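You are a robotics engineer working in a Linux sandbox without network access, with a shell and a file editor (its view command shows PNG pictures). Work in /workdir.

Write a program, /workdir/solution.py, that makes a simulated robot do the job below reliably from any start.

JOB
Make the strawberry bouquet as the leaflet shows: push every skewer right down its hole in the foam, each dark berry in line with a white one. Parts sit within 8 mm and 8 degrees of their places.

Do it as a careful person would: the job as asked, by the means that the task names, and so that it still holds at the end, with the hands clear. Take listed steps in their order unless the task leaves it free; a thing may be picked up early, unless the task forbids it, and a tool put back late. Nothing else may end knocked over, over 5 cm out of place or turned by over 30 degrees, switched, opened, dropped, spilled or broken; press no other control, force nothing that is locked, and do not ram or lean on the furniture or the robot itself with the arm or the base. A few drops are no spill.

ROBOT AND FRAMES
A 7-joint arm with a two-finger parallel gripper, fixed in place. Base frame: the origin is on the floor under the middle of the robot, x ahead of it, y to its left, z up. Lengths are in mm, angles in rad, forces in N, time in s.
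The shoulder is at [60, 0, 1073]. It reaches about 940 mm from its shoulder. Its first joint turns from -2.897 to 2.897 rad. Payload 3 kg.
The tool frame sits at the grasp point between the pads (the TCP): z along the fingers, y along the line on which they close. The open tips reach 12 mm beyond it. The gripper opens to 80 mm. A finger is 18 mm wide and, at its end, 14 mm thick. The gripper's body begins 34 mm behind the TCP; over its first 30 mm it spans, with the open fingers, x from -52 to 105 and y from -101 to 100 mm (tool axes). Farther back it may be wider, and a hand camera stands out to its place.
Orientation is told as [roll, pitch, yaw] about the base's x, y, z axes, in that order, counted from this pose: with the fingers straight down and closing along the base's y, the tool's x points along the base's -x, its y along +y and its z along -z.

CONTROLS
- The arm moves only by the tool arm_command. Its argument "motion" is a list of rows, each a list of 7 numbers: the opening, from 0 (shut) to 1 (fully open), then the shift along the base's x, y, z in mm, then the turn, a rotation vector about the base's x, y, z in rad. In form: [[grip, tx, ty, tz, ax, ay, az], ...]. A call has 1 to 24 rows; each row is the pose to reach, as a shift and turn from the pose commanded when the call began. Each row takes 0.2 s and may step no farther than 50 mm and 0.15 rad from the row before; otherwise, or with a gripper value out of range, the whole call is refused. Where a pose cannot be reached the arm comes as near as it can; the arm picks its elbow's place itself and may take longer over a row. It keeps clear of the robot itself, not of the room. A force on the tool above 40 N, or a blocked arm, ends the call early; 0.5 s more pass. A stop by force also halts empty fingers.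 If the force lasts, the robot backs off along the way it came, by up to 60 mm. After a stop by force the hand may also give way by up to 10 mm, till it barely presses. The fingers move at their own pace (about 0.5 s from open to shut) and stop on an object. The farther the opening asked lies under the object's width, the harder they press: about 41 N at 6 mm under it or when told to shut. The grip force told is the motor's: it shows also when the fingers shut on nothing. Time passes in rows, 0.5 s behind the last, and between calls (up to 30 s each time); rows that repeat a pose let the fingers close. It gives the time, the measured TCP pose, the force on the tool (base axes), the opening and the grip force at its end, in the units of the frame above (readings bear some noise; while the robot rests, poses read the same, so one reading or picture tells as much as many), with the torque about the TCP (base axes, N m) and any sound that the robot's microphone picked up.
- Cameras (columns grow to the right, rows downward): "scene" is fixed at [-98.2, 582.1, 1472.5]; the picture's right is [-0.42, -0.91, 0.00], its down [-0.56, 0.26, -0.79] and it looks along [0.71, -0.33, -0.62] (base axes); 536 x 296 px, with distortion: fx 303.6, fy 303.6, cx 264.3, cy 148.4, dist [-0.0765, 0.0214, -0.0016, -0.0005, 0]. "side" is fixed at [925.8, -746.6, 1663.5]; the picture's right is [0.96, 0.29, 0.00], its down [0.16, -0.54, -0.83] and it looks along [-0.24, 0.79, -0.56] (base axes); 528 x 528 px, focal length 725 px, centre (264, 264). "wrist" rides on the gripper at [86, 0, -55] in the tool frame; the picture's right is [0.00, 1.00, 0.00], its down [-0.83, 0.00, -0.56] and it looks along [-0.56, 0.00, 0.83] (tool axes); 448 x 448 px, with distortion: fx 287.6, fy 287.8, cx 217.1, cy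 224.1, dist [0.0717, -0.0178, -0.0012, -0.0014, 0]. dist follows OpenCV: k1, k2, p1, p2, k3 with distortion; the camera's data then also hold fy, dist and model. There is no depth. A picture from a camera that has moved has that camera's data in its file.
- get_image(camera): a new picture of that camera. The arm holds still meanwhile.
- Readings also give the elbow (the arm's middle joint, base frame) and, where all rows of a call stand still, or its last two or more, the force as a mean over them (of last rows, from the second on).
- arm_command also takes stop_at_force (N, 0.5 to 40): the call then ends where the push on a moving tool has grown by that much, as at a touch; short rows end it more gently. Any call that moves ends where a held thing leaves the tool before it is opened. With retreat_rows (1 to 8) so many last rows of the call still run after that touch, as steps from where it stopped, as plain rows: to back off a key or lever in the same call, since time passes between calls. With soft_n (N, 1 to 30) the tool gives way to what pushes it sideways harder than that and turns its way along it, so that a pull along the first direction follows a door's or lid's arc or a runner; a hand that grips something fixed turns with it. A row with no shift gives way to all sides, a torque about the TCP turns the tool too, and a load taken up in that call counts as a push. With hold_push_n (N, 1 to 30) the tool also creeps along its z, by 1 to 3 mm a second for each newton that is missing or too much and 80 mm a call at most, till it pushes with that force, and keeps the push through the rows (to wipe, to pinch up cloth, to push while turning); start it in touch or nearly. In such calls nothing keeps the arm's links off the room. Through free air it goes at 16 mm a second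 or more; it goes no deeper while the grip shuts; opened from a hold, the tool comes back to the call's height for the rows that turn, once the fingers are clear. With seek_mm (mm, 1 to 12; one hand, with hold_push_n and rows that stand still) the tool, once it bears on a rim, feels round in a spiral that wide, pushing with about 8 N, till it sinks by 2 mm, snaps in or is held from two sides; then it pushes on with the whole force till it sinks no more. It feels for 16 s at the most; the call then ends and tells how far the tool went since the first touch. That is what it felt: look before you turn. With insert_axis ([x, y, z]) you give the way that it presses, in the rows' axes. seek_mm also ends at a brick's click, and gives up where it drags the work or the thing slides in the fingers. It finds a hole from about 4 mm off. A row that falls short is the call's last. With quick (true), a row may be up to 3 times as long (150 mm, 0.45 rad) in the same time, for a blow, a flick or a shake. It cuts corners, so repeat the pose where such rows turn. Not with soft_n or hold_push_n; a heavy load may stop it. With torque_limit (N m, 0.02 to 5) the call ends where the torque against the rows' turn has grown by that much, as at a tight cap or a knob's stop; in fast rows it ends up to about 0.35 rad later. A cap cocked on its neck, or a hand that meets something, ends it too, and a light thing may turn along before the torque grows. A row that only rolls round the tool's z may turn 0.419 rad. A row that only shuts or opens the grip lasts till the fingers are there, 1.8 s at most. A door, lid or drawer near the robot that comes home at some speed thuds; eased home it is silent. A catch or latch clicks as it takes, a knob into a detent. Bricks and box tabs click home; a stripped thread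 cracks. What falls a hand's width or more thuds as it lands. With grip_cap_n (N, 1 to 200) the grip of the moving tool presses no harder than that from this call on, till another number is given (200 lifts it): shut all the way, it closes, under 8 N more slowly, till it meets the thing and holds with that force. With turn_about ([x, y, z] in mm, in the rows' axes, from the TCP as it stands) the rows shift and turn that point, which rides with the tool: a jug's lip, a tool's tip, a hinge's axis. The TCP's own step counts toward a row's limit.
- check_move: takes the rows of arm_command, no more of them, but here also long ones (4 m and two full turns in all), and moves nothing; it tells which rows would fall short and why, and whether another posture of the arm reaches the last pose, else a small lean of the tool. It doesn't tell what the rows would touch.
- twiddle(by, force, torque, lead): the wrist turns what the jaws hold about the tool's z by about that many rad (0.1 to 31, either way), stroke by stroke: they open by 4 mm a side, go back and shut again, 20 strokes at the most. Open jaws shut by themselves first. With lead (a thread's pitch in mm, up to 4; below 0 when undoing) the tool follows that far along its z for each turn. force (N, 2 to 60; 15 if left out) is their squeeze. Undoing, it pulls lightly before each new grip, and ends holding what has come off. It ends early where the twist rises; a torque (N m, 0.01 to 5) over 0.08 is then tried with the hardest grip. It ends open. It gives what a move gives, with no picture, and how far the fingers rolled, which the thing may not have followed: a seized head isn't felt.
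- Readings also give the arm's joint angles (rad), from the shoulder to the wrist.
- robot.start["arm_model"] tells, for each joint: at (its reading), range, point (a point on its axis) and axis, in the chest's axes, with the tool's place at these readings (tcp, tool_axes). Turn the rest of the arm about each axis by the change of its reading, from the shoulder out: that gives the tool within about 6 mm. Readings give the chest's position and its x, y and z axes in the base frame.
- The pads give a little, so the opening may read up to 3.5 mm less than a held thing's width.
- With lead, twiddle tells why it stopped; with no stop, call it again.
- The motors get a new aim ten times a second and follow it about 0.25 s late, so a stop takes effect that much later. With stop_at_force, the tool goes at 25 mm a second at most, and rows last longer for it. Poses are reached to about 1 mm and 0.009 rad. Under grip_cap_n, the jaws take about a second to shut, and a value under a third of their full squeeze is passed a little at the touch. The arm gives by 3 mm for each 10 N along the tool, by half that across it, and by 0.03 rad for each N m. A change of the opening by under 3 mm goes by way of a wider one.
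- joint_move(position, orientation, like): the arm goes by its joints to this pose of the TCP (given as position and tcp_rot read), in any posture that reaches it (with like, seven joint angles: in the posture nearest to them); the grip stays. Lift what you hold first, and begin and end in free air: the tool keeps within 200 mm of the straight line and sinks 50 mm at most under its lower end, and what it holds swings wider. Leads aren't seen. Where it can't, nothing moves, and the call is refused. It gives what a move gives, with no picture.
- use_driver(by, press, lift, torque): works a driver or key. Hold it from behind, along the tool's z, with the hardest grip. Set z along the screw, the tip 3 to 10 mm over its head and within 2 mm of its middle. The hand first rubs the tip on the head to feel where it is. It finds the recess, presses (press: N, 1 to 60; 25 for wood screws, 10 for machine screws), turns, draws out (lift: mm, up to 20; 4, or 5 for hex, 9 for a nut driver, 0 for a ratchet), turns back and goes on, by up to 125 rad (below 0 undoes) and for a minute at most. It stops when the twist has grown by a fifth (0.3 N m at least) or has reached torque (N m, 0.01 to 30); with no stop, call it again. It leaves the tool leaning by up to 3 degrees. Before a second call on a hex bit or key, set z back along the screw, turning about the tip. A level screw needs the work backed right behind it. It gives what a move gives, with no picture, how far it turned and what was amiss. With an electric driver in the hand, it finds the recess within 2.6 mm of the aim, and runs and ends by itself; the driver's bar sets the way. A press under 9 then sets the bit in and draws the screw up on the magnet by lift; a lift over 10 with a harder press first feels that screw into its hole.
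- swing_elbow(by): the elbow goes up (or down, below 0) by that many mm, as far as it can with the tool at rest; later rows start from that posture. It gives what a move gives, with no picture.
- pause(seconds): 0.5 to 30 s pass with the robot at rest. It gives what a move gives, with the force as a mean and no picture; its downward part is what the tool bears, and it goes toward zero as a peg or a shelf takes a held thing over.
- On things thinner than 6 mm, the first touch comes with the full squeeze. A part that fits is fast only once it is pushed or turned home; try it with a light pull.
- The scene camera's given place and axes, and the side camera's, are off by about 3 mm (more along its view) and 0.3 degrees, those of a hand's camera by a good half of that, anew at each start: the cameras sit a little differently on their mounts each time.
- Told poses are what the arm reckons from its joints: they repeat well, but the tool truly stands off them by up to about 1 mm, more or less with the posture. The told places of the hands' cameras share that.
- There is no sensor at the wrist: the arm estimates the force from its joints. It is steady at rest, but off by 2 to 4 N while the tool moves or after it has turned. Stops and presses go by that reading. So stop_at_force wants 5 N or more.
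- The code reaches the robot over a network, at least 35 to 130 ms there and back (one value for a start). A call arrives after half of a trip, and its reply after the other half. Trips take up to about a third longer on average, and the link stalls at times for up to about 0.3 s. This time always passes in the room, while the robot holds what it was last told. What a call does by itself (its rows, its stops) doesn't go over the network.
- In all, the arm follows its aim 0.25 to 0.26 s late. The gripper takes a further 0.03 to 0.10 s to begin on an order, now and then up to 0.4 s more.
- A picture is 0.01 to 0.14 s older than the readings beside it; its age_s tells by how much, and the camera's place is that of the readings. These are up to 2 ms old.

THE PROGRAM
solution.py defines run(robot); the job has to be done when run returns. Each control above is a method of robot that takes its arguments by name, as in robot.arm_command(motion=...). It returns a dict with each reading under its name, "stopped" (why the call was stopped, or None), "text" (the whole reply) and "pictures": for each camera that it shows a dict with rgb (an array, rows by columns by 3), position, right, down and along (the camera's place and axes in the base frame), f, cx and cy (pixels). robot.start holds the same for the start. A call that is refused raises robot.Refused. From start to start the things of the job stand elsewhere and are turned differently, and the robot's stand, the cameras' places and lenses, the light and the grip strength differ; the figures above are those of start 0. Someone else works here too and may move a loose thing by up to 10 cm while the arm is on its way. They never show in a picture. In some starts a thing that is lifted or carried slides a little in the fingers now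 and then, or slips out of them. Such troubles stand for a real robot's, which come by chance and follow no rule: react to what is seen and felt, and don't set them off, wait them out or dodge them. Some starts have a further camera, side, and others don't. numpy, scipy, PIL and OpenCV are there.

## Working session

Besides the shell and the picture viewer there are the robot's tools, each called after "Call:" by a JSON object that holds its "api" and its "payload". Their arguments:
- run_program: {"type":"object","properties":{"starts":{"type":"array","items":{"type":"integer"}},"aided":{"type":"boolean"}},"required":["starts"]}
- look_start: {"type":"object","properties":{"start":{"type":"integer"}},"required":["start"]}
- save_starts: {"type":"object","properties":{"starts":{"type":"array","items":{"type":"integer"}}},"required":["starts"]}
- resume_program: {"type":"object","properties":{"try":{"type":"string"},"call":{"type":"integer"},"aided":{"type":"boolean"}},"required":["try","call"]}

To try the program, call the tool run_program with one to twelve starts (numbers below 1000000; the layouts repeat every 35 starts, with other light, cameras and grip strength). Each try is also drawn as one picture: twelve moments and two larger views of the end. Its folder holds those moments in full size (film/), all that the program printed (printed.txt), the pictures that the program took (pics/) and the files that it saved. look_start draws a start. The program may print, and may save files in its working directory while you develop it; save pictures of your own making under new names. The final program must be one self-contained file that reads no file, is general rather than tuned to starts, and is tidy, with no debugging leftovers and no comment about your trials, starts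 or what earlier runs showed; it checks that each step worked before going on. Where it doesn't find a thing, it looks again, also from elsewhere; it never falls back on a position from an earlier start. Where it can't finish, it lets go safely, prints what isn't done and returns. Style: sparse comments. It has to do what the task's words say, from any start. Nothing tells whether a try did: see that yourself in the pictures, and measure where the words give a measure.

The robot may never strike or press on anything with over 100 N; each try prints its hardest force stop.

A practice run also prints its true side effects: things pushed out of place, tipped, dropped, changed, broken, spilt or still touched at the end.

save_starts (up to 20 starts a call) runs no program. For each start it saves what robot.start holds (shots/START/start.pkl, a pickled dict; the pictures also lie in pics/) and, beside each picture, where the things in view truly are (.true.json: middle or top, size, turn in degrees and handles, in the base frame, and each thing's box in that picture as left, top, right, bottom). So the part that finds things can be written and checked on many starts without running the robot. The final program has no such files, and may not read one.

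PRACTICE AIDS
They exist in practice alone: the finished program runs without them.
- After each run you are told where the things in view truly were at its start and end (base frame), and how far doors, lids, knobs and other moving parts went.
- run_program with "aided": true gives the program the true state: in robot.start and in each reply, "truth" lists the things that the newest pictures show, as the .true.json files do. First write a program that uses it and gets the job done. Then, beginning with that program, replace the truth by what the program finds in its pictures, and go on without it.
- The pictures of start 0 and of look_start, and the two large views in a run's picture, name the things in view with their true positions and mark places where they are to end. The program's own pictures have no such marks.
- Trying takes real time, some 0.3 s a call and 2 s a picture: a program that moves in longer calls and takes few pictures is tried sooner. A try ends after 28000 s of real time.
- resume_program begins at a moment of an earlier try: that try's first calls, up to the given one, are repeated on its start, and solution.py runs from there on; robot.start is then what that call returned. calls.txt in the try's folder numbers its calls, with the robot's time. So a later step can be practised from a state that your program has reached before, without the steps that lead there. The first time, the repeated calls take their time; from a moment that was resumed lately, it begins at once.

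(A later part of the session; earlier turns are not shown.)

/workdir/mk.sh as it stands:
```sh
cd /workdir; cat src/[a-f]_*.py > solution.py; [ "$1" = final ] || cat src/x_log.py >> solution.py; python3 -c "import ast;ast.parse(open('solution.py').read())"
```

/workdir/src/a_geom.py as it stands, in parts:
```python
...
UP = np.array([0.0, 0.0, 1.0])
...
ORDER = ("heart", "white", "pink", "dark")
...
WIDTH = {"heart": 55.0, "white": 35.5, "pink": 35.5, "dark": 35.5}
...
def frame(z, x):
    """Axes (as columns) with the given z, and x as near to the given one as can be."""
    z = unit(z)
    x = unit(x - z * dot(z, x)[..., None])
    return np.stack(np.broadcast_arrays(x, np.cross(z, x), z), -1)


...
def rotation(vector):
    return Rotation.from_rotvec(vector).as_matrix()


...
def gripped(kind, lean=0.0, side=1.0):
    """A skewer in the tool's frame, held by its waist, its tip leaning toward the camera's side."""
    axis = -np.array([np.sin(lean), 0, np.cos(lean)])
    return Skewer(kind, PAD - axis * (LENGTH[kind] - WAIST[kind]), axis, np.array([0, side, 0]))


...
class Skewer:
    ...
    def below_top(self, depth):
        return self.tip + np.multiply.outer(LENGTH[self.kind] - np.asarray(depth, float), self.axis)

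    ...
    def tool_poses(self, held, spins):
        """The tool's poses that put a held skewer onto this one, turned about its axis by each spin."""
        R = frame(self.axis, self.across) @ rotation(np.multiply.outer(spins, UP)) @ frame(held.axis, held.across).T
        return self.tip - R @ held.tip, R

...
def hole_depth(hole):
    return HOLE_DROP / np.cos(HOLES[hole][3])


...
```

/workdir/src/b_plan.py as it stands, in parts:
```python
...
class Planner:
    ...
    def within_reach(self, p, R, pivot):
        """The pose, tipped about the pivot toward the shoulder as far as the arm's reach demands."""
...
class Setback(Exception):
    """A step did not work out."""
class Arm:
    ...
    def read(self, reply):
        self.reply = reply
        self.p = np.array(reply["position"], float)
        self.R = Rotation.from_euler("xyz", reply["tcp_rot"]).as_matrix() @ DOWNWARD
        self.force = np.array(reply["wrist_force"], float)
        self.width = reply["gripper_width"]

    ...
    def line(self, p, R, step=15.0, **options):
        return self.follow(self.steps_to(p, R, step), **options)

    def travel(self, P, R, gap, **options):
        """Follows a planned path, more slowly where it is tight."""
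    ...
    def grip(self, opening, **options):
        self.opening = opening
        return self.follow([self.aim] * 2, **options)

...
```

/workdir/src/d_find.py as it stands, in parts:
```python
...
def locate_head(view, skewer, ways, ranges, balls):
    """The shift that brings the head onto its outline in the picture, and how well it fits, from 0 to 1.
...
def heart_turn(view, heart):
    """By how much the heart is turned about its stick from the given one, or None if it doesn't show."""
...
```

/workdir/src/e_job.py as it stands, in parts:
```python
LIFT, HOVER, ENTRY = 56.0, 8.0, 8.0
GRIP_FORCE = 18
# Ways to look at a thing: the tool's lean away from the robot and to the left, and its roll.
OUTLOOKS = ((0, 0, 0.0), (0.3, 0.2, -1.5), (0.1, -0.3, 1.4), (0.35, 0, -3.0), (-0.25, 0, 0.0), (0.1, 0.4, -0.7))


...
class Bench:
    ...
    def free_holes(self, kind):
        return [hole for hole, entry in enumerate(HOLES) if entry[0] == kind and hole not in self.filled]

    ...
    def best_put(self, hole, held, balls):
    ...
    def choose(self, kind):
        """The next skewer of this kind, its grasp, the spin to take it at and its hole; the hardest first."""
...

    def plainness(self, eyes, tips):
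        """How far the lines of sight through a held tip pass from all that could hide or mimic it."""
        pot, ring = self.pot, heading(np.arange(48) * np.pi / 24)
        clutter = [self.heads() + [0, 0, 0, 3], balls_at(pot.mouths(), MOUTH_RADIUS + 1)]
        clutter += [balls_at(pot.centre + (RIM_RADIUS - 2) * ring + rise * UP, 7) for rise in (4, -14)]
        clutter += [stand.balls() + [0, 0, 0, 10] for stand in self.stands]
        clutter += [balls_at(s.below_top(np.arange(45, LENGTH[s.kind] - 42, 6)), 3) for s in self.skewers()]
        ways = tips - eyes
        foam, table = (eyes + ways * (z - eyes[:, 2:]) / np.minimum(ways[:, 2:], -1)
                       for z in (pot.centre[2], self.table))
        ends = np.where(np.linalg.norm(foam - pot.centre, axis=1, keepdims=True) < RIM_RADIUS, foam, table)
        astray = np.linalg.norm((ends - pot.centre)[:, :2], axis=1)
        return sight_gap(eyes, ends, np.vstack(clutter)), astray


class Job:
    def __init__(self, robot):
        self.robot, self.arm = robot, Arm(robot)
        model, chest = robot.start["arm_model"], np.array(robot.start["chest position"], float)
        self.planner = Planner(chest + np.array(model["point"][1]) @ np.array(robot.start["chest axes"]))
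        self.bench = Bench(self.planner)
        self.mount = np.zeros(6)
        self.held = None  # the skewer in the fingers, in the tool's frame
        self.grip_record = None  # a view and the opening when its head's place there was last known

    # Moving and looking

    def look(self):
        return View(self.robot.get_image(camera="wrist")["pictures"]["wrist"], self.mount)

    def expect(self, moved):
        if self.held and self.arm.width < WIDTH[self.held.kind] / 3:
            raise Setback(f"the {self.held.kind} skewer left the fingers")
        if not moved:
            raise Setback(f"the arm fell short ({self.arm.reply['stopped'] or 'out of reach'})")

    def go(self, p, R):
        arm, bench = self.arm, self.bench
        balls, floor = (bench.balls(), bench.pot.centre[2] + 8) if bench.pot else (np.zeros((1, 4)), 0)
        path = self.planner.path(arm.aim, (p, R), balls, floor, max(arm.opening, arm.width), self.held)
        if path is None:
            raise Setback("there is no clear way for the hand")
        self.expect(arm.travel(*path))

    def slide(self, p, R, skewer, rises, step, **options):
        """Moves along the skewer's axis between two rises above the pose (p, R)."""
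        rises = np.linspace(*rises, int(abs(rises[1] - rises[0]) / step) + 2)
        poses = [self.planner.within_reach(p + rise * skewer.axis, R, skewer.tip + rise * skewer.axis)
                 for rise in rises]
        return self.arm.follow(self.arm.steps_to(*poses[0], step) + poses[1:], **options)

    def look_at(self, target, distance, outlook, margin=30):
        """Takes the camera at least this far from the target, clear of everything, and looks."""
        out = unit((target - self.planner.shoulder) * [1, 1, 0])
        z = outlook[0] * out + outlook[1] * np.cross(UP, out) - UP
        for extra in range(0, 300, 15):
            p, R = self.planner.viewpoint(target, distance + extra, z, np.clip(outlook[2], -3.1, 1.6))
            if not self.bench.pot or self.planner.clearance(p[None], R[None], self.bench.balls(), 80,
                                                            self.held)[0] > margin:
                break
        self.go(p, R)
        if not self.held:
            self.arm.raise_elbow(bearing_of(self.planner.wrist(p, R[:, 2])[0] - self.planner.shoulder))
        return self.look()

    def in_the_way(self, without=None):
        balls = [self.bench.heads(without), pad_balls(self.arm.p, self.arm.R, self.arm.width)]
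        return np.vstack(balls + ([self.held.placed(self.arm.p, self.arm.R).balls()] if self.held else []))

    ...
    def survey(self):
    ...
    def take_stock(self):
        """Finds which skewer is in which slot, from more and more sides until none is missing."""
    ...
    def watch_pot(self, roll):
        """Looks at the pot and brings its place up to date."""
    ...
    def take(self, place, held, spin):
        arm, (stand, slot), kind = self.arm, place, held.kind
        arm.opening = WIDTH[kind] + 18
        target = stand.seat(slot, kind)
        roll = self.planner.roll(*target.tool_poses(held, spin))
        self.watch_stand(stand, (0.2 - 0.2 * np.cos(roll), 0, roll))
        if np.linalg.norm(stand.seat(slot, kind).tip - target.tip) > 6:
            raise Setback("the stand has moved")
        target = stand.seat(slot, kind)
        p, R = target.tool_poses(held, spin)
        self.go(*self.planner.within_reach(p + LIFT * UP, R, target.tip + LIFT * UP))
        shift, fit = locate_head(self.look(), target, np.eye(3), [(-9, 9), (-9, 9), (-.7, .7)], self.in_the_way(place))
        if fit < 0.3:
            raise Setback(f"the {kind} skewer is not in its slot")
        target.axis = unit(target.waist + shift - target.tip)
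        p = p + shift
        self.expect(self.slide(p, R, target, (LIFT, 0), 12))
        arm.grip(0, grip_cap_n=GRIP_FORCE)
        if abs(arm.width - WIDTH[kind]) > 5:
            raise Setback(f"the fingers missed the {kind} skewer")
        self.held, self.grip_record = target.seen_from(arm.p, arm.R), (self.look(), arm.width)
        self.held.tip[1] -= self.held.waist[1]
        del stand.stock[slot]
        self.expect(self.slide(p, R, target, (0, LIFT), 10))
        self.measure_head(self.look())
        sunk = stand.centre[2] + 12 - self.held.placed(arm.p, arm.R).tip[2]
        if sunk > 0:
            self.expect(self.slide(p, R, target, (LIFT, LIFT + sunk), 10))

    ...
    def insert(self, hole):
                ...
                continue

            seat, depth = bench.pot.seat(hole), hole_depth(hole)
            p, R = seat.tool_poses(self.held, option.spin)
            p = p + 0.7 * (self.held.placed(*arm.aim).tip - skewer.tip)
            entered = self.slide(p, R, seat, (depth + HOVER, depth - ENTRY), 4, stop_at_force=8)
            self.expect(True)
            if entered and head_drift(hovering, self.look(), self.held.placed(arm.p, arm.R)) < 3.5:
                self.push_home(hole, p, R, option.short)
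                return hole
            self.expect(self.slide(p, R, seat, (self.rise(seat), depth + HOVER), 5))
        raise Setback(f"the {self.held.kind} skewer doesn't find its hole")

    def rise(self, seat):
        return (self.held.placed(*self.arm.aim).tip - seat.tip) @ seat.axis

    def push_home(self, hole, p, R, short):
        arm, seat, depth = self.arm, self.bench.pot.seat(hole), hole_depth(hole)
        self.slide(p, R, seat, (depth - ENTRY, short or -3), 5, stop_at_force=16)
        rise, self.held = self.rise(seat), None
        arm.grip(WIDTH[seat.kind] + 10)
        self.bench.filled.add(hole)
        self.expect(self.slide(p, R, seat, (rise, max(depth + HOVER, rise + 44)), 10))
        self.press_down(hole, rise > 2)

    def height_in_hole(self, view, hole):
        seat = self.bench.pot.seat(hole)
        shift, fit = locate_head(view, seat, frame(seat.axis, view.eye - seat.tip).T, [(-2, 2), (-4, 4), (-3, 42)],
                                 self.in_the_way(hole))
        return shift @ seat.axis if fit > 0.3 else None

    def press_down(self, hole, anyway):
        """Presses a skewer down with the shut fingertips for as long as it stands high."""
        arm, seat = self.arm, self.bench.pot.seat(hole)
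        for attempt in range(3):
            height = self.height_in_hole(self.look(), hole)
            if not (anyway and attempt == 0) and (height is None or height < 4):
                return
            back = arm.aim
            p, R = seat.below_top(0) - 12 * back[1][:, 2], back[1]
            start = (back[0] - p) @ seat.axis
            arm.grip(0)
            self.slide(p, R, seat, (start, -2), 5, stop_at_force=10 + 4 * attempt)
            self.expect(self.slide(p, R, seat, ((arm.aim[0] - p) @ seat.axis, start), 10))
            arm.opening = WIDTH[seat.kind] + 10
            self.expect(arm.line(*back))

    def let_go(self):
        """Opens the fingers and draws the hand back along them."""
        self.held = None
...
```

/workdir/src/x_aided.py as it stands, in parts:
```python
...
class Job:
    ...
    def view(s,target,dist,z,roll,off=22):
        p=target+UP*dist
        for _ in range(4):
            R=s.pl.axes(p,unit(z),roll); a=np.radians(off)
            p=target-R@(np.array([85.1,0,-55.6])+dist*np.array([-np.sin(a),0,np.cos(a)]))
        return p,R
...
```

View /workdir/runs/010_start18/film.png

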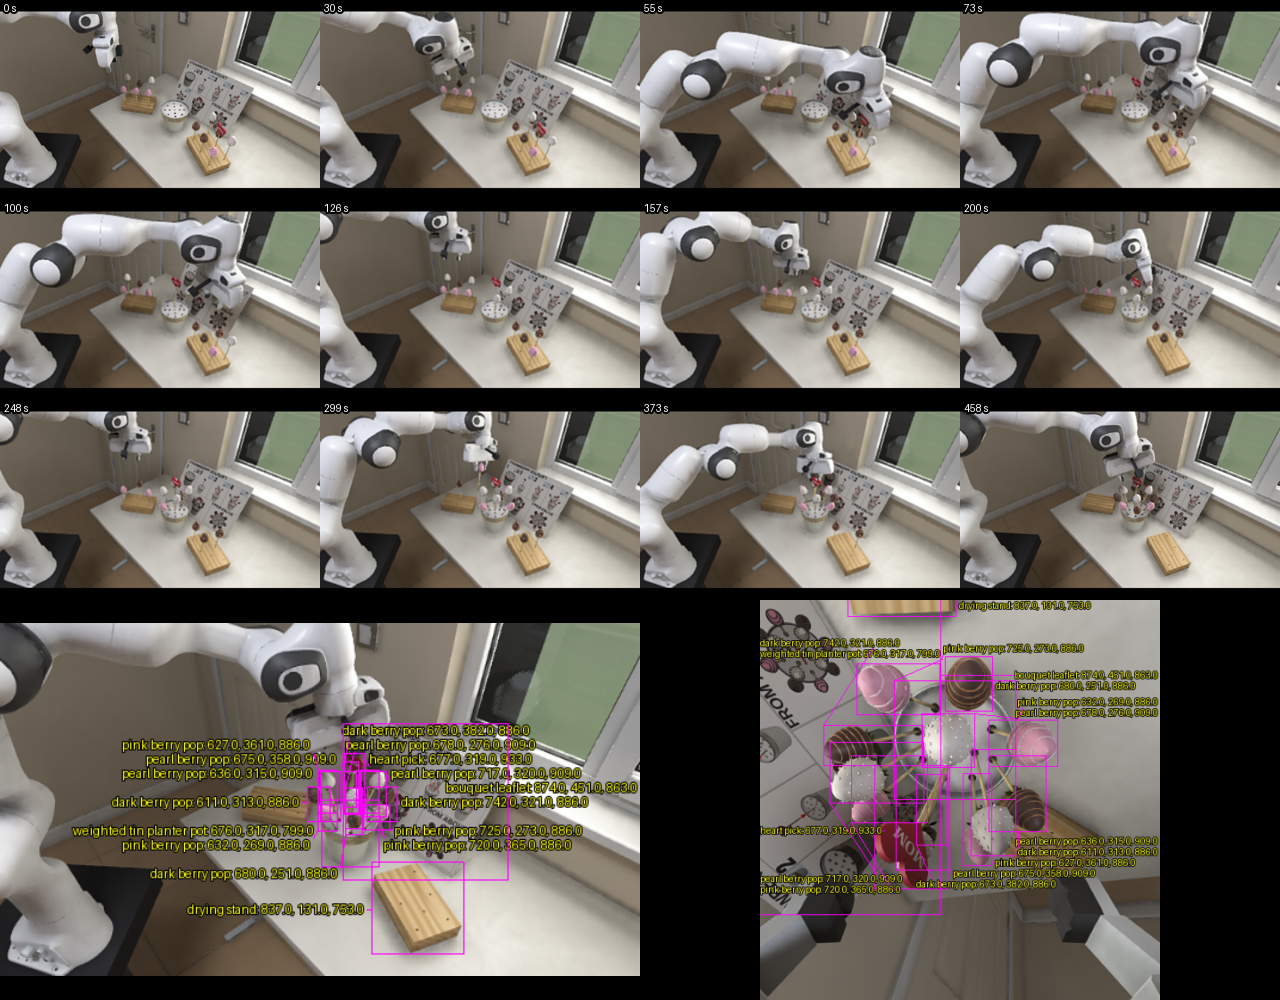

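```bash
cd /workdir && cp -r src src_bak1 && python3 - <<'EOF'
s=open('src/e_job.py').read()
def rep(a,b):
    global s
    assert s.count(a)==1,(s.count(a),a)
    s=s.replace(a,b)

rep('''    def plainness(self, eyes, tips):''','''    def reach_for(self, hole, skewer):
        """The tool's pose for grasping a skewer that stands in this hole."""
        balls = self.balls(hole)
        grasps = [gripped(skewer.kind, np.radians(lean), side) for lean in range(-20, 45, 10) for side in (1, -1)]
        ways = [(option, held) for held in grasps if (option := self.best_put(hole, held, balls))]
        if not ways:
            raise Setback(f"a {skewer.kind} skewer in the foam is out of reach")
        option, held = min(ways, key=lambda way: way[0].cost)
        return skewer.tool_poses(held, option.spin)

    def plainness(self, eyes, tips):''')

rep('''        self.grip_record = None  # a view and the opening when its head's place there was last known
''','''        self.grip_record = None  # a view and the opening when its head's place there was last known
        self.origin = None  # the stand and slot that it came from
''')

rep('''        if self.held and self.arm.width < WIDTH[self.held.kind] / 3:
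            raise Setback(f"the {self.held.kind} skewer left the fingers")
''','''        if self.held and self.arm.width < WIDTH[self.held.kind] / 3:
            kind, self.held = self.held.kind, None
            raise Setback(f"the {kind} skewer left the fingers")
''')

rep('''    def go(self, p, R):
        arm, bench = self.arm, self.bench
        balls, floor = (bench.balls(), bench.pot.centre[2] + 8) if bench.pot else (np.zeros((1, 4)), 0)
        path = self.planner.path(arm.aim, (p, R), balls, floor, max(arm.opening, arm.width), self.held)
        if path is None:
            raise Setback("there is no clear way for the hand")
        self.expect(arm.travel(*path))
''','''    def go(self, p, R, needed=True):
        arm, bench = self.arm, self.bench
        balls, floor = (bench.balls(), bench.pot.centre[2] + 8) if bench.pot else (np.zeros((1, 4)), 0)
        path = self.planner.path(arm.aim, (p, R), balls, floor, max(arm.opening, arm.width), self.held)
        if path:
            self.expect(arm.travel(*path))
        elif needed:
            raise Setback("there is no clear way for the hand")
''')
rep('''        self.go(p, R)
        if not self.held:
''','''        self.go(p, R, needed=False)
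        if not self.held and np.linalg.norm(self.arm.p - p) < 10:
''')
rep('''        del stand.stock[slot]
''','''        self.origin = place
        del stand.stock[slot]
''')
i=s.index('    def push_home')
s=s[:i]+'''    def push_home(self, hole, p, R, short):
        arm, seat, depth = self.arm, self.bench.pot.seat(hole), hole_depth(hole)
        self.slide(p, R, seat, (depth - ENTRY, short or -3), 5, stop_at_force=16)
        rise, self.held = self.rise(seat), None
        arm.grip(WIDTH[seat.kind] + 10)
        self.bench.filled.add(hole)
        self.expect(self.slide(p, R, seat, (rise, max(depth + HOVER, rise + 44)), 10))
        self.press_down(hole, rise > 2)

    def height_in_hole(self, view, hole):
        seat = self.bench.pot.seat(hole)
        shift, fit = locate_head(view, seat, frame(seat.axis, view.eye - seat.tip).T, [(-2, 2), (-4, 4), (-3, 42)],
                                 self.in_the_way(hole))
        return shift @ seat.axis if fit > 0.3 else None

    def press_down(self, hole, anyway):
        """Presses a skewer down with the shut fingertips for as long as it stands high."""
        arm, seat = self.arm, self.bench.pot.seat(hole)
        for attempt in range(3):
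            height = self.height_in_hole(self.look(), hole)
            if height is None and not self.heights([hole])[hole]:
                self.bench.filled.remove(hole)
                raise Setback(f"a {seat.kind} skewer is not in its hole")
            if not (anyway and attempt == 0) and (height is None or height < 5):
                return
            p, R = seat.below_top(0) - 12 * back[1][:, 2], back[1]
            start = (back[0] - p) @ seat.axis
            arm.grip(0)
            self.slide(p, R, seat, (start, -2), 5, stop_at_force=10 + 4 * attempt)
            self.expect(self.slide(p, R, seat, ((arm.aim[0] - p) @ seat.axis, start), 10))
            arm.opening = WIDTH[seat.kind] + 10
            self.expect(arm.line(*back))
'''
open('/tmp/e_new.py','w').write(s)
EOF
grep -n "push_home" runs/010_start0/log.txt | grep -v press_down | awk '{print $1,$2,$4,$5,$6,$7,$8,$9,$10,$11,$12,$13}' | head -45
```

```text
94:77.5 49 slide<push_home<insert [599.5, 327.8, 1041.8] F [0.5, 0.9, 3.9] w 54.0
95:79.1 50 push_home<insert [599.5, 327.7, 1041.9] F [0.6, 0.5, -2.2] w 64.8
96:81.0 51 slide<push_home<insert [599.2, 327.9, 1096.2] F [-0.6, 0.9, -2.6] w 64.8
144:105.6 71 slide<push_home<insert [579.6, 269.9, 991.2] F [0.0, -0.8, 5.8] w 35.4
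145:107.0 72 push_home<insert [579.5, 269.8, 991.3] F [0.9, 1.1, -0.7] w 45.4
146:108.9 73 slide<push_home<insert [573.7, 257.2, 1044.8] F [1.2, 1.5, -1.9] w 45.4
188:131.9 92 slide<push_home<insert [546.1, 348.1, 982.6] F [-2.1, 1.6, 5.5] w 34.8
189:133.6 93 push_home<insert [546.1, 348.1, 982.6] F [-0.5, 0.9, -1.1] w 45.8
190:135.5 94 slide<push_home<insert [533.7, 352.9, 1036.4] F [-1.3, 1.2, -1.8] w 45.8
232:159.4 113 slide<push_home<insert [654.0, 307.4, 983.3] F [1.7, 0.1, 5.4] w 35.0
233:161.0 114 push_home<insert [654.0, 307.3, 983.4] F [1.2, 0.4, 0.6] w 46.0
234:162.9 115 slide<push_home<insert [666.6, 302.3, 1036.9] F [0.1, 0.4, -0.3] w 46.0
276:186.7 134 slide<push_home<insert [620.6, 381.2, 983.2] F [0.2, 0.6, 3.5] w 35.6
277:188.3 135 push_home<insert [620.6, 381.3, 983.2] F [0.2, -0.3, -0.8] w 45.6
278:190.2 136 slide<push_home<insert [625.3, 394.1, 1037.6] F [1.4, -0.7, -0.9] w 45.6
325:230.2 159 slide<push_home<insert [681.6, 362.8, 940.2] F [1.7, 0.4, 3.3] w 34.8
326:231.5 160 push_home<insert [681.5, 362.7, 940.4] F [-0.5, -0.4, -0.4] w 45.8
327:233.8 161 slide<push_home<insert [705.4, 373.7, 992.8] F [-0.9, -1.5, 1.1] w 45.8
369:268.7 182 slide<push_home<insert [519.5, 292.2, 939.6] F [-4.1, -2.8, 5.5] w 34.8
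370:270.3 183 push_home<insert [519.4, 292.2, 939.7] F [-0.6, -1.2, -0.5] w 45.8
371:272.4 184 slide<push_home<insert [494.2, 281.5, 992.4] F [-1.2, -1.0, 0.6] w 45.8
411:297.2 203 slide<push_home<insert [564.1, 409.9, 938.5] F [-1.0, 2.4, 5.5] w 34.8
412:298.7 204 push_home<insert [564.2, 410.1, 938.5] F [0.6, -0.5, -0.4] w 45.8
413:300.9 205 slide<push_home<insert [553.2, 433.3, 991.1] F [0.1, 0.6, 0.3] w 45.8
453:325.2 224 slide<push_home<insert [636.3, 245.1, 939.8] F [0.2, -1.2, 2.5] w 34.8
454:326.8 225 push_home<insert [636.2, 245.0, 939.9] F [0.1, 0.9, -2.0] w 45.8
455:329.0 226 slide<push_home<insert [646.6, 220.3, 993.1] F [0.2, 1.0, 0.1] w 45.8
504:355.8 247 slide<push_home<insert [637.1, 420.0, 962.1] F [0.4, -1.4, -1.1] w 34.8
505:357.0 248 push_home<insert [637.1, 420.0, 962.0] F [0.3, -1.1, -0.7] w 45.6
506:358.7 249 slide<push_home<insert [643.6, 438.4, 1001.4] F [1.1, 1.8, -1.3] w 45.6
553:397.2 274 slide<push_home<insert [684.1, 294.8, 939.7] F [3.6, -2.1, 3.9] w 34.8
554:398.8 275 push_home<insert [684.3, 294.9, 939.8] F [0.9, 0.0, -1.6] w 45.8
555:400.9 276 slide<push_home<insert [707.8, 285.0, 992.0] F [0.2, 0.4, -0.6] w 45.8
595:426.4 295 slide<push_home<insert [568.2, 242.1, 938.5] F [-1.5, -2.8, 7.7] w 34.8
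596:428.4 296 push_home<insert [568.0, 242.1, 938.7] F [-0.3, 0.4, 1.3] w 45.8
597:430.5 297 slide<push_home<insert [557.8, 218.6, 991.3] F [-0.8, 0.5, 1.0] w 45.8
648:463.5 320 slide<push_home<insert [516.4, 361.1, 938.8] F [-3.0, -0.1, 4.8] w 35.2
649:465.1 321 push_home<insert [516.3, 361.0, 939.1] F [0.4, -1.3, -1.6] w 45.2
650:467.2 322 slide<push_home<insert [492.3, 370.4, 991.7] F [0.2, -0.2, -1.5] w 45.2
```

```bash
cd /workdir && python3 - <<'EOF'
s=open('/tmp/e_new.py').read()
def rep(a,b):
    global s
    assert s.count(a)==1,(s.count(a),a)
    s=s.replace(a,b)
rep('''        self.press_down(hole, rise > 2)
''','''        if not self.press_down(hole, rise > 2):
            self.inspect([hole])
''')
rep('''                self.push_home(hole, p, R, option.short)
                return hole
''','''                return self.push_home(hole, p, R, option.short)
''')
i=s.index('    def press_down')
s=s[:i]+'''    def press_down(self, hole, anyway):
        """Presses a skewer down with the shut fingertips while it stands high; True once it is seen to be home."""
        arm, seat = self.arm, self.bench.pot.seat(hole)
        for attempt in range(3):
            height = self.height_in_hole(self.look(), hole)
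            if height is None or height < 5 and (attempt or not anyway):
                return height is not None
            back = arm.aim
            p, R = seat.below_top(0) - 12 * back[1][:, 2], back[1]
            start = (back[0] - p) @ seat.axis
            arm.grip(0)
            self.slide(p, R, seat, (start, -2), 5, stop_at_force=10 + 4 * attempt)
            self.expect(self.slide(p, R, seat, ((arm.aim[0] - p) @ seat.axis, start), 10))
            arm.opening = WIDTH[seat.kind] + 10
            self.expect(arm.line(*back))
        return False

    # The whole bouquet

    def inspect(self, holes):
        """Looks from several sides whether these skewers are right down, and presses those that are not."""
        bench, heights = self.bench, {hole: [] for hole in holes}
        for roll in ROLLS:
            view = self.watch_pot(roll)
            for hole in list(heights):
                heights[hole] += [h for h in [self.height_in_hole(view, hole)] if h is not None]
                if sum(h < 7 for h in heights[hole]) >= 2:
                    del heights[hole]
            if not heights:
                return
        for hole, seen in heights.items():
            seat = bench.pot.seat(hole)
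            p, R = bench.reach_for(hole, seat)
            rise = (max(seen, default=0) + LIFT) * seat.axis
            self.arm.opening = WIDTH[seat.kind] + 10
            self.go(*self.planner.within_reach(p + rise, R, seat.tip + rise))
            if not self.press_down(hole, True):
                if not seen:
                    bench.filled.remove(hole)
                if not seen or min(seen) > 7:
                    raise Setback(f"a {seat.kind} skewer is not down in its hole")

    def straighten_heart(self):
        """Turns the heart in its hole until it faces the front."""
        arm, bench = self.arm, self.bench
        for _ in range(3):
            turns = [heart_turn(self.watch_pot(roll), bench.pot.seat(0)) for roll in ROLLS[2::-1]]
            if turns.count(None) > 1:
                raise Setback("the heart doesn't show")
            turn, seat = np.median([t for t in turns if t is not None]), bench.pot.seat(0)
            if abs(turn) < np.radians(4.5):
                return
            p, R = bench.reach_for(0, replace(seat, across=rotation(turn * UP) @ seat.across))
            arm.opening = WIDTH["heart"] + 14
            self.go(*self.planner.within_reach(p + LIFT * UP, R, seat.tip))
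            self.expect(self.slide(p, R, seat, (LIFT, 0), 10))
            arm.grip(0, grip_cap_n=GRIP_FORCE)
            p, R = bench.reach_for(0, seat)
            arm.line(p, R, step=4)
            arm.grip(WIDTH["heart"] + 14)
            self.expect(self.slide(p, R, seat, (0, LIFT), 10))
        raise Setback("the heart doesn't face the front")

    def let_go(self):
        """Opens the fingers and draws the hand back along them."""
        self.held = None
        self.arm.grip(max(self.arm.width + 10, 46))
        p, R = self.arm.aim
        self.arm.line(*self.planner.within_reach(p - 30 * R[:, 2] + 20 * UP, R, p), step=10)

    def build(self):
        """Takes the bouquet from whatever state it is in to its end."""
        bench = self.bench
        if len(bench.stands) < 2:
            self.survey()
        self.take_stock()
        for kind in ORDER:
            while bench.free_holes(kind):
                place, held, spin, hole = bench.choose(kind)
                self.take(place, held, spin)
                self.insert(hole)
        self.inspect(bench.filled)
        self.straighten_heart()


def run(robot):
    job = Job(robot)
    for _ in range(PATIENCE):
        try:
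            job.build()
            print("The bouquet is finished.")
            return
        except (Setback, robot.Refused) as setback:
            print(f"Setback: {setback}.")
            job.let_go()
    missing = [kind for kind in ORDER for _ in job.bench.free_holes(kind)]
    print(f"Not done: {', '.join(missing) or 'the last check'}.")
'''
rep('''GRIP_FORCE = 18
''','''GRIP_FORCE = 18
PATIENCE = 5
ROLLS = (1.3, 0.0, -1.5, -2.9)
''')
open('src/e_job.py','w').write(s)
EOF
sh mk.sh
```

```text
(no output)
```

Call:
{"api": "run_program", "payload": {"starts": [1,2,3,4,5,6,7,9], "aided": true}}

```text
start 1: the program ran to its end; ended at 589 s after 398 calls; force stops 0; side effects: none; picture: runs/011_start1/film.png
truly, at the start (base frame, mm): weighted tin planter pot middle [637.0, 301.0, 799.0], turned -32.0 degrees; heart pick middle [769.0, 42.0, 857.0], turned -50.0 degrees; pearl berry pop middle [424.0, 495.0, 837.0], turned -52.0 degrees; pearl berry pop middle [517.0, 377.0, 837.0], turned -52.0 degrees; pearl berry pop middle [727.0, 154.0, 837.0], turned -50.0 degrees; pearl berry pop middle [824.0, 40.0, 837.0], turned -50.0 degrees; pink berry pop middle [361.0, 446.0, 819.0], turned -52.0 degrees; dark berry pop middle [714.0, 46.0, 819.0], turned -50.0 degrees; pink berry pop middle [407.0, 387.0, 819.0], turned -52.0 degrees; dark berry pop middle [666.0, 103.0, 819.0], turned -50.0 degrees; pink berry pop middle [454.0, 328.0, 819.0], turned -52.0 degrees; dark berry pop middle [470.0, 436.0, 819.0], turned -52.0 degrees; pink berry pop middle [763.0, -12.0, 819.0], turned -50.0 degrees; dark berry pop middle [776.0, 97.0, 819.0], turned -50.0 degrees
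truly, at the end (base frame, mm): weighted tin planter pot middle [637.0, 301.0, 799.0], turned -31.0 degrees; heart pick middle [639.0, 303.0, 933.0], turned -31.0 degrees; pearl berry pop middle [628.0, 341.0, 909.0], turned -65.0 degrees; pearl berry pop middle [597.0, 292.0, 909.0], turned -152.0 degrees; pearl berry pop middle [677.0, 310.0, 909.0], turned -70.0 degrees; pearl berry pop middle [647.0, 261.0, 909.0], turned 34.0 degrees; pink berry pop middle [693.0, 267.0, 886.0], turned -13.0 degrees; dark berry pop middle [701.0, 317.0, 886.0], turned -83.0 degrees; pink berry pop middle [581.0, 335.0, 886.0], turned -140.0 degrees; dark berry pop middle [573.0, 286.0, 886.0], turned 94.0 degrees; pink berry pop middle [603.0, 245.0, 886.0], turned -100.0 degrees; dark berry pop middle [622.0, 365.0, 886.0], turned -26.0 degrees; pink berry pop middle [672.0, 357.0, 886.0], turned -139.0 degrees; dark berry pop middle [652.0, 237.0, 886.0], turned 12.0 degrees; drying stand middle [440.0, 412.0, 753.0], turned -52.0 degrees; bouquet leaflet middle [845.0, 483.0, 863.0], turned -38.0 degrees
truly, parts that move: pink treat box lid flap turns from 90 (shut) to 0 (open) degrees: 0 at the start, 0 to 0 on the way, 0 at the end
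Setback: the white skewer left the fingers.
Setback: the white skewer left the fingers.
The bouquet is finished.

start 2: the program ran to its end; ended at 586 s after 396 calls; force stops 0; side effects: none; picture: runs/011_start2/film.png
truly, at the start (base frame, mm): weighted tin planter pot middle [628.0, 317.0, 799.0], turned -71.0 degrees; heart pick middle [815.0, 58.0, 857.0], turned -55.0 degrees; pearl berry pop middle [368.0, 559.0, 837.0], turned -18.0 degrees; pearl berry pop middle [511.0, 513.0, 837.0], turned -18.0 degrees; pearl berry pop middle [784.0, 174.0, 837.0], turned -55.0 degrees; pearl berry pop middle [869.0, 51.0, 837.0], turned -55.0 degrees; pink berry pop middle [344.0, 483.0, 819.0], turned -18.0 degrees; dark berry pop middle [760.0, 67.0, 819.0], turned -55.0 degrees; pink berry pop middle [415.0, 460.0, 819.0], turned -18.0 degrees; dark berry pop middle [718.0, 129.0, 819.0], turned -55.0 degrees; pink berry pop middle [486.0, 437.0, 819.0], turned -18.0 degrees; dark berry pop middle [439.0, 536.0, 819.0], turned -18.0 degrees; pink berry pop middle [803.0, 5.0, 819.0], turned -55.0 degrees; dark berry pop middle [826.0, 112.0, 819.0], turned -55.0 degrees; drying stand middle [427.0, 499.0, 753.0], turned -18.0 degrees
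truly, at the end (base frame, mm): weighted tin planter pot middle [628.0, 317.0, 799.0], turned -71.0 degrees; heart pick middle [629.0, 315.0, 933.0], turned -71.0 degrees; pearl berry pop middle [664.0, 299.0, 909.0], turned -82.0 degrees; pearl berry pop middle [646.0, 354.0, 909.0], turned -73.0 degrees; pearl berry pop middle [609.0, 280.0, 909.0], turned -11.0 degrees; pearl berry pop middle [591.0, 335.0, 909.0], turned -50.0 degrees; pink berry pop middle [566.0, 296.0, 886.0], turned -139.0 degrees; dark berry pop middle [599.0, 258.0, 886.0], turned -58.0 degrees; pink berry pop middle [649.0, 255.0, 886.0], turned -9.0 degrees; dark berry pop middle [569.0, 346.0, 886.0], turned 26.0 degrees; pink berry pop middle [607.0, 379.0, 886.0], turned -38.0 degrees; dark berry pop middle [657.0, 376.0, 886.0], turned -73.0 degrees; pink berry pop middle [690.0, 339.0, 886.0], turned -66.0 degrees; dark berry pop middle [686.0, 288.0, 886.0], turned -101.0 degrees; drying stand middle [427.0, 499.0, 753.0], turned -18.0 degrees; bouquet leaflet middle [825.0, 515.0, 863.0], turned -47.0 degrees
truly, parts that move: pink treat box lid flap turns from 90 (shut) to 0 (open) degrees: 0 at the start, 0 to 0 on the way, 0 at the end
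Setback: the white skewer left the fingers.
The bouquet is finished.

start 3: the program ran to its end; ended at 534 s after 327 calls; force stops 0; side effects: bq pink on the floor; picture: runs/011_start3/film.png
truly, at the start (base frame, mm): weighted tin planter pot middle [611.0, 333.0, 799.0], turned -35.0 degrees; heart pick middle [810.0, 140.0, 857.0], turned -19.0 degrees; pearl berry pop middle [393.0, 554.0, 837.0], turned -48.0 degrees; pearl berry pop middle [494.0, 443.0, 837.0], turned -48.0 degrees; pearl berry pop middle [716.0, 214.0, 837.0], turned -19.0 degrees; pearl berry pop middle [858.0, 167.0, 837.0], turned -19.0 degrees; pink berry pop middle [334.0, 501.0, 819.0], turned -48.0 degrees; dark berry pop middle [762.0, 115.0, 819.0], turned -19.0 degrees; pink berry pop middle [384.0, 445.0, 819.0], turned -48.0 degrees; dark berry pop middle [691.0, 139.0, 819.0], turned -19.0 degrees; pink berry pop middle [434.0, 389.0, 819.0], turned -48.0 degrees; dark berry pop middle [444.0, 499.0, 819.0], turned -48.0 degrees; pink berry pop middle [833.0, 91.0, 819.0], turned -19.0 degrees; dark berry pop middle [787.0, 191.0, 819.0], turned -19.0 degrees
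truly, at the end (base frame, mm): weighted tin planter pot middle [611.0, 333.0, 799.0], turned -35.0 degrees; heart pick middle [609.0, 331.0, 933.0], turned -35.0 degrees; pearl berry pop middle [652.0, 340.0, 909.0], turned -76.0 degrees; pearl berry pop middle [604.0, 374.0, 909.0], turned -58.0 degrees; pearl berry pop middle [571.0, 326.0, 909.0], turned 20.0 degrees; pearl berry pop middle [618.0, 293.0, 909.0], turned 71.0 degrees; pink berry pop middle [557.0, 371.0, 886.0], turned -36.0 degrees; dark berry pop middle [762.0, 115.0, 819.0], turned -19.0 degrees; pink berry pop middle [665.0, 295.0, 886.0], turned 1.0 degrees; dark berry pop middle [691.0, 139.0, 819.0], turned -19.0 degrees; pink berry pop middle [597.0, 236.0, 12.0], turned -42.0 degrees; dark berry pop middle [444.0, 499.0, 819.0], turned -48.0 degrees; pink berry pop middle [649.0, 387.0, 886.0], turned 45.0 degrees; dark berry pop middle [787.0, 191.0, 819.0], turned -19.0 degrees; drying stand middle [774.0, 153.0, 753.0], turned -19.0 degrees
truly, parts that move: pink treat box lid flap turns from 90 (shut) to 0 (open) degrees: 0 at the start, 0 to 0 on the way, 0 at the end
Setback: the white skewer left the fingers.
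Setback: there is no clear way for the hand.
Setback: no pink skewer can be taken to a free hole.
Setback: no pink skewer can be taken to a free hole.
Setback: no pink skewer can be taken to a free hole.
Not done: pink, dark, dark, dark, dark.

start 4: the program ran to its end; ended at 543 s after 359 calls; force stops 0; side effects: none; picture: runs/011_start4/film.png
truly, at the start (base frame, mm): weighted tin planter pot middle [663.0, 295.0, 799.0], turned -40.0 degrees; heart pick middle [861.0, 121.0, 857.0], turned -53.0 degrees; pearl berry pop middle [449.0, 580.0, 837.0], turned -27.0 degrees; pearl berry pop middle [583.0, 513.0, 837.0], turned -27.0 degrees; pearl berry pop middle [824.0, 235.0, 837.0], turned -53.0 degrees; pearl berry pop middle [915.0, 116.0, 837.0], turned -53.0 degrees; pink berry pop middle [413.0, 509.0, 819.0], turned -27.0 degrees; dark berry pop middle [806.0, 127.0, 819.0], turned -53.0 degrees; pink berry pop middle [480.0, 475.0, 819.0], turned -27.0 degrees; dark berry pop middle [761.0, 186.0, 819.0], turned -53.0 degrees; pink berry pop middle [547.0, 442.0, 819.0], turned -27.0 degrees; dark berry pop middle [516.0, 547.0, 819.0], turned -27.0 degrees; pink berry pop middle [852.0, 67.0, 819.0], turned -53.0 degrees; dark berry pop middle [870.0, 175.0, 819.0], turned -53.0 degrees
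truly, at the end (base frame, mm): weighted tin planter pot middle [663.0, 295.0, 799.0], turned -40.0 degrees; heart pick middle [665.0, 297.0, 933.0], turned -45.0 degrees; pearl berry pop middle [660.0, 336.0, 909.0], turned -48.0 degrees; pearl berry pop middle [622.0, 291.0, 909.0], turned -43.0 degrees; pearl berry pop middle [704.0, 298.0, 909.0], turned -92.0 degrees; pearl berry pop middle [666.0, 254.0, 909.0], turned -19.0 degrees; pink berry pop middle [613.0, 337.0, 886.0], turned 13.0 degrees; dark berry pop middle [658.0, 360.0, 886.0], turned -6.0 degrees; pink berry pop middle [713.0, 253.0, 886.0], turned 12.0 degrees; dark berry pop middle [729.0, 301.0, 886.0], turned -126.0 degrees; pink berry pop middle [621.0, 245.0, 886.0], turned -49.0 degrees; dark berry pop middle [598.0, 289.0, 886.0], turned 60.0 degrees; pink berry pop middle [706.0, 345.0, 886.0], turned -130.0 degrees; dark berry pop middle [669.0, 230.0, 886.0], turned 13.0 degrees; bouquet leaflet middle [813.0, 528.0, 863.0], turned -51.0 degrees; drying stand middle [498.0, 512.0, 753.0], turned -27.0 degrees
truly, parts that move: light switch rocker turns from -7 (shut) to 7 (open) degrees: 7 at the start, 7 to 7 on the way, 7 at the end; pink treat box lid flap turns from 90 (shut) to 0 (open) degrees: 0 at the start, 0 to 0 on the way, 0 at the end
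The bouquet is finished.

start 5: the program ran to its end; ended at 527 s after 343 calls; force stops 0; side effects: none; picture: runs/011_start5/film.png
truly, at the start (base frame, mm): weighted tin planter pot middle [599.0, 293.0, 799.0], turned -47.0 degrees; heart pick middle [863.0, 87.0, 857.0], turned -51.0 degrees; pearl berry pop middle [403.0, 480.0, 837.0], turned -43.0 degrees; pearl berry pop middle [512.0, 377.0, 837.0], turned -43.0 degrees; pearl berry pop middle [822.0, 200.0, 837.0], turned -51.0 degrees; pearl berry pop middle [918.0, 84.0, 837.0], turned -51.0 degrees; pink berry pop middle [348.0, 422.0, 819.0], turned -43.0 degrees; dark berry pop middle [808.0, 91.0, 819.0], turned -51.0 degrees; pink berry pop middle [403.0, 371.0, 819.0], turned -43.0 degrees; dark berry pop middle [761.0, 149.0, 819.0], turned -51.0 degrees; pink berry pop middle [457.0, 319.0, 819.0], turned -43.0 degrees; dark berry pop middle [457.0, 429.0, 819.0], turned -43.0 degrees; pink berry pop middle [856.0, 33.0, 819.0], turned -51.0 degrees; dark berry pop middle [870.0, 142.0, 819.0], turned -51.0 degrees
truly, at the end (base frame, mm): weighted tin planter pot middle [599.0, 293.0, 799.0], turned -47.0 degrees; heart pick middle [598.0, 292.0, 933.0], turned -46.0 degrees; pearl berry pop middle [640.0, 292.0, 909.0], turned -88.0 degrees; pearl berry pop middle [601.0, 335.0, 909.0], turned -54.0 degrees; pearl berry pop middle [558.0, 294.0, 909.0], turned -49.0 degrees; pearl berry pop middle [598.0, 253.0, 909.0], turned -5.0 degrees; pink berry pop middle [552.0, 248.0, 886.0], turned -119.0 degrees; dark berry pop middle [665.0, 291.0, 886.0], turned -137.0 degrees; pink berry pop middle [644.0, 246.0, 886.0], turned 16.0 degrees; dark berry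 pop middle [534.0, 295.0, 886.0], turned 82.0 degrees; pink berry pop middle [554.0, 341.0, 886.0], turned -35.0 degrees; dark berry pop middle [601.0, 359.0, 886.0], turned -40.0 degrees; pink berry pop middle [646.0, 339.0, 886.0], turned -108.0 degrees; dark berry pop middle [597.0, 228.0, 886.0], turned -3.0 degrees; drying stand middle [430.0, 400.0, 753.0], turned -43.0 degrees; bouquet leaflet middle [787.0, 531.0, 863.0], turned -44.0 degrees
truly, parts that move: pink treat box lid flap turns from 90 (shut) to 0 (open) degrees: 0 at the start, 0 to 0 on the way, 0 at the end; pink treat box right lid wing turns from 90 (shut) to 0 (open) degrees: 0 at the start, 0 to 0 on the way, 0 at the end
The bouquet is finished.

start 6: the program ran to its end; ended at 518 s after 345 calls; force stops 0; side effects: none; picture: runs/011_start6/film.png
truly, at the start (base frame, mm): weighted tin planter pot middle [635.0, 284.0, 799.0], turned -82.0 degrees; heart pick middle [817.0, 17.0, 857.0], turned -71.0 degrees; pearl berry pop middle [381.0, 475.0, 837.0], turned -32.0 degrees; pearl berry pop middle [508.0, 397.0, 837.0], turned -32.0 degrees; pearl berry pop middle [819.0, 136.0, 837.0], turned -71.0 degrees; pearl berry pop middle [867.0, -6.0, 837.0], turned -71.0 degrees; pink berry pop middle [339.0, 408.0, 819.0], turned -32.0 degrees; dark berry pop middle [767.0, 40.0, 819.0], turned -71.0 degrees; pink berry pop middle [402.0, 368.0, 819.0], turned -32.0 degrees; dark berry pop middle [743.0, 111.0, 819.0], turned -71.0 degrees; pink berry pop middle [466.0, 329.0, 819.0], turned -32.0 degrees; dark berry pop middle [444.0, 436.0, 819.0], turned -32.0 degrees; pink berry pop middle [791.0, -31.0, 819.0], turned -71.0 degrees; dark berry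 pop middle [843.0, 65.0, 819.0], turned -71.0 degrees; drying stand middle [424.0, 403.0, 753.0], turned -32.0 degrees
truly, at the end (base frame, mm): weighted tin planter pot middle [635.0, 284.0, 799.0], turned -82.0 degrees; heart pick middle [636.0, 287.0, 933.0], turned -82.0 degrees; pearl berry pop middle [610.0, 252.0, 909.0], turned -130.0 degrees; pearl berry pop middle [667.0, 259.0, 909.0], turned -104.0 degrees; pearl berry pop middle [659.0, 317.0, 909.0], turned -90.0 degrees; pearl berry pop middle [602.0, 309.0, 909.0], turned -85.0 degrees; pink berry pop middle [626.0, 349.0, 886.0], turned -83.0 degrees; dark berry pop middle [687.0, 245.0, 886.0], turned -143.0 degrees; pink berry pop middle [644.0, 219.0, 886.0], turned -9.0 degrees; dark berry pop middle [595.0, 232.0, 886.0], turned -76.0 degrees; pink berry pop middle [570.0, 276.0, 886.0], turned -130.0 degrees; dark berry pop middle [583.0, 325.0, 886.0], turned 27.0 degrees; pink berry pop middle [700.0, 293.0, 886.0], turned -55.0 degrees; dark berry pop middle [674.0, 337.0, 886.0], turned -8.0 degrees; drying stand middle [424.0, 403.0, 753.0], turned -32.0 degrees; bouquet leaflet middle [846.0, 461.0, 863.0], turned -47.0 degrees
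truly, parts that move: pink treat box lid flap turns from 90 (shut) to 0 (open) degrees: 0 at the start, 0 to 0 on the way, 0 at the end
The bouquet is finished.

start 7: the program ran to its end; ended at 556 s after 386 calls; force stops 0; side effects: none; picture: runs/011_start7/film.png
truly, at the start (base frame, mm): weighted tin planter pot middle [677.0, 299.0, 799.0], turned -15.0 degrees; heart pick middle [757.0, 9.0, 857.0], turned -45.0 degrees; pearl berry pop middle [446.0, 531.0, 837.0], turned -62.0 degrees; pearl berry pop middle [516.0, 398.0, 837.0], turned -62.0 degrees; pearl berry pop middle [706.0, 117.0, 837.0], turned -45.0 degrees; pearl berry pop middle [812.0, 11.0, 837.0], turned -45.0 degrees; pink berry pop middle [376.0, 494.0, 819.0], turned -62.0 degrees; dark berry pop middle [702.0, 8.0, 819.0], turned -45.0 degrees; pink berry pop middle [410.0, 427.0, 819.0], turned -62.0 degrees; dark berry pop middle [649.0, 61.0, 819.0], turned -45.0 degrees; pink berry pop middle [445.0, 361.0, 819.0], turned -62.0 degrees; dark berry pop middle [481.0, 465.0, 819.0], turned -62.0 degrees; pink berry pop middle [755.0, -45.0, 819.0], turned -45.0 degrees; dark berry pop middle [759.0, 64.0, 819.0], turned -45.0 degrees; drying stand middle [446.0, 446.0, 753.0], turned -62.0 degrees
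truly, at the end (base frame, mm): weighted tin planter pot middle [678.0, 300.0, 799.0], turned -15.0 degrees; heart pick middle [675.0, 300.0, 933.0], turned -14.0 degrees; pearl berry pop middle [698.0, 264.0, 909.0], turned -86.0 degrees; pearl berry pop middle [642.0, 279.0, 909.0], turned -132.0 degrees; pearl berry pop middle [657.0, 336.0, 909.0], turned -22.0 degrees; pearl berry pop middle [713.0, 321.0, 909.0], turned -22.0 degrees; pink berry pop middle [661.0, 236.0, 886.0], turned -107.0 degrees; dark berry pop middle [735.0, 332.0, 887.0], turned -114.0 degrees; pink berry pop middle [614.0, 317.0, 886.0], turned -129.0 degrees; dark berry pop middle [711.0, 244.0, 887.0], turned -151.0 degrees; pink berry pop middle [694.0, 364.0, 886.0], turned -168.0 degrees; dark berry pop middle [645.0, 357.0, 886.0], turned -34.0 degrees; pink berry pop middle [741.0, 283.0, 886.0], turned -104.0 degrees; dark berry pop middle [621.0, 266.0, 886.0], turned 118.0 degrees; bouquet leaflet middle [865.0, 474.0, 863.0], turned -40.0 degrees; drying stand middle [446.0, 446.0, 753.0], turned -62.0 degrees
truly, parts that move: pink treat box lid flap turns from 90 (shut) to 0 (open) degrees: 0 at the start, 0 to 0 on the way, 0 at the end
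Setback: the pink skewer left the fingers.
The bouquet is finished.

start 9: the program ran to its end; ended at 524 s after 348 calls; force stops 0; side effects: none; picture: runs/011_start9/film.png
truly, at the start (base frame, mm): weighted tin planter pot middle [646.0, 265.0, 799.0], turned -32.0 degrees; heart pick middle [802.0, 33.0, 857.0], turned -75.0 degrees; pearl berry pop middle [444.0, 579.0, 837.0], turned -79.0 degrees; pearl berry pop middle [472.0, 431.0, 837.0], turned -79.0 degrees; pearl berry pop middle [811.0, 152.0, 837.0], turned -75.0 degrees; pearl berry pop middle [851.0, 8.0, 837.0], turned -75.0 degrees; pink berry pop middle [366.0, 564.0, 819.0], turned -79.0 degrees; dark berry pop middle [754.0, 59.0, 819.0], turned -75.0 degrees; pink berry pop middle [379.0, 490.0, 819.0], turned -79.0 degrees; dark berry pop middle [734.0, 131.0, 819.0], turned -75.0 degrees; pink berry pop middle [393.0, 417.0, 819.0], turned -79.0 degrees; dark berry pop middle [458.0, 505.0, 819.0], turned -79.0 degrees; pink berry pop middle [774.0, -13.0, 819.0], turned -75.0 degrees; dark berry pop middle [831.0, 80.0, 819.0], turned -75.0 degrees; drying stand middle [419.0, 498.0, 753.0], turned -79.0 degrees
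truly, at the end (base frame, mm): weighted tin planter pot middle [646.0, 265.0, 799.0], turned -32.0 degrees; heart pick middle [648.0, 264.0, 933.0], turned -32.0 degrees; pearl berry pop middle [686.0, 274.0, 909.0], turned -108.0 degrees; pearl berry pop middle [637.0, 305.0, 909.0], turned -92.0 degrees; pearl berry pop middle [606.0, 255.0, 909.0], turned -55.0 degrees; pearl berry pop middle [655.0, 225.0, 909.0], turned 19.0 degrees; pink berry pop middle [702.0, 230.0, 886.0], turned -32.0 degrees; dark berry pop middle [710.0, 280.0, 886.0], turned -101.0 degrees; pink berry pop middle [590.0, 299.0, 886.0], turned -149.0 degrees; dark berry pop middle [660.0, 201.0, 886.0], turned -47.0 degrees; pink berry pop middle [611.0, 209.0, 886.0], turned -110.0 degrees; dark berry pop middle [631.0, 329.0, 886.0], turned -63.0 degrees; pink berry pop middle [680.0, 321.0, 886.0], turned -124.0 degrees; dark berry pop middle [582.0, 249.0, 886.0], turned 72.0 degrees; bouquet leaflet middle [893.0, 416.0, 863.0], turned -34.0 degrees; drying stand middle [419.0, 498.0, 753.0], turned -79.0 degrees
truly, parts that move: pink treat box lid flap turns from 90 (shut) to 0 (open) degrees: 0 at the start, 0 to 0 on the way, 0 at the end; light switch rocker turns from -7 (shut) to 7 (open) degrees: 7 at the start, 7 to 7 on the way, 7 at the end
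The bouquet is finished.
```

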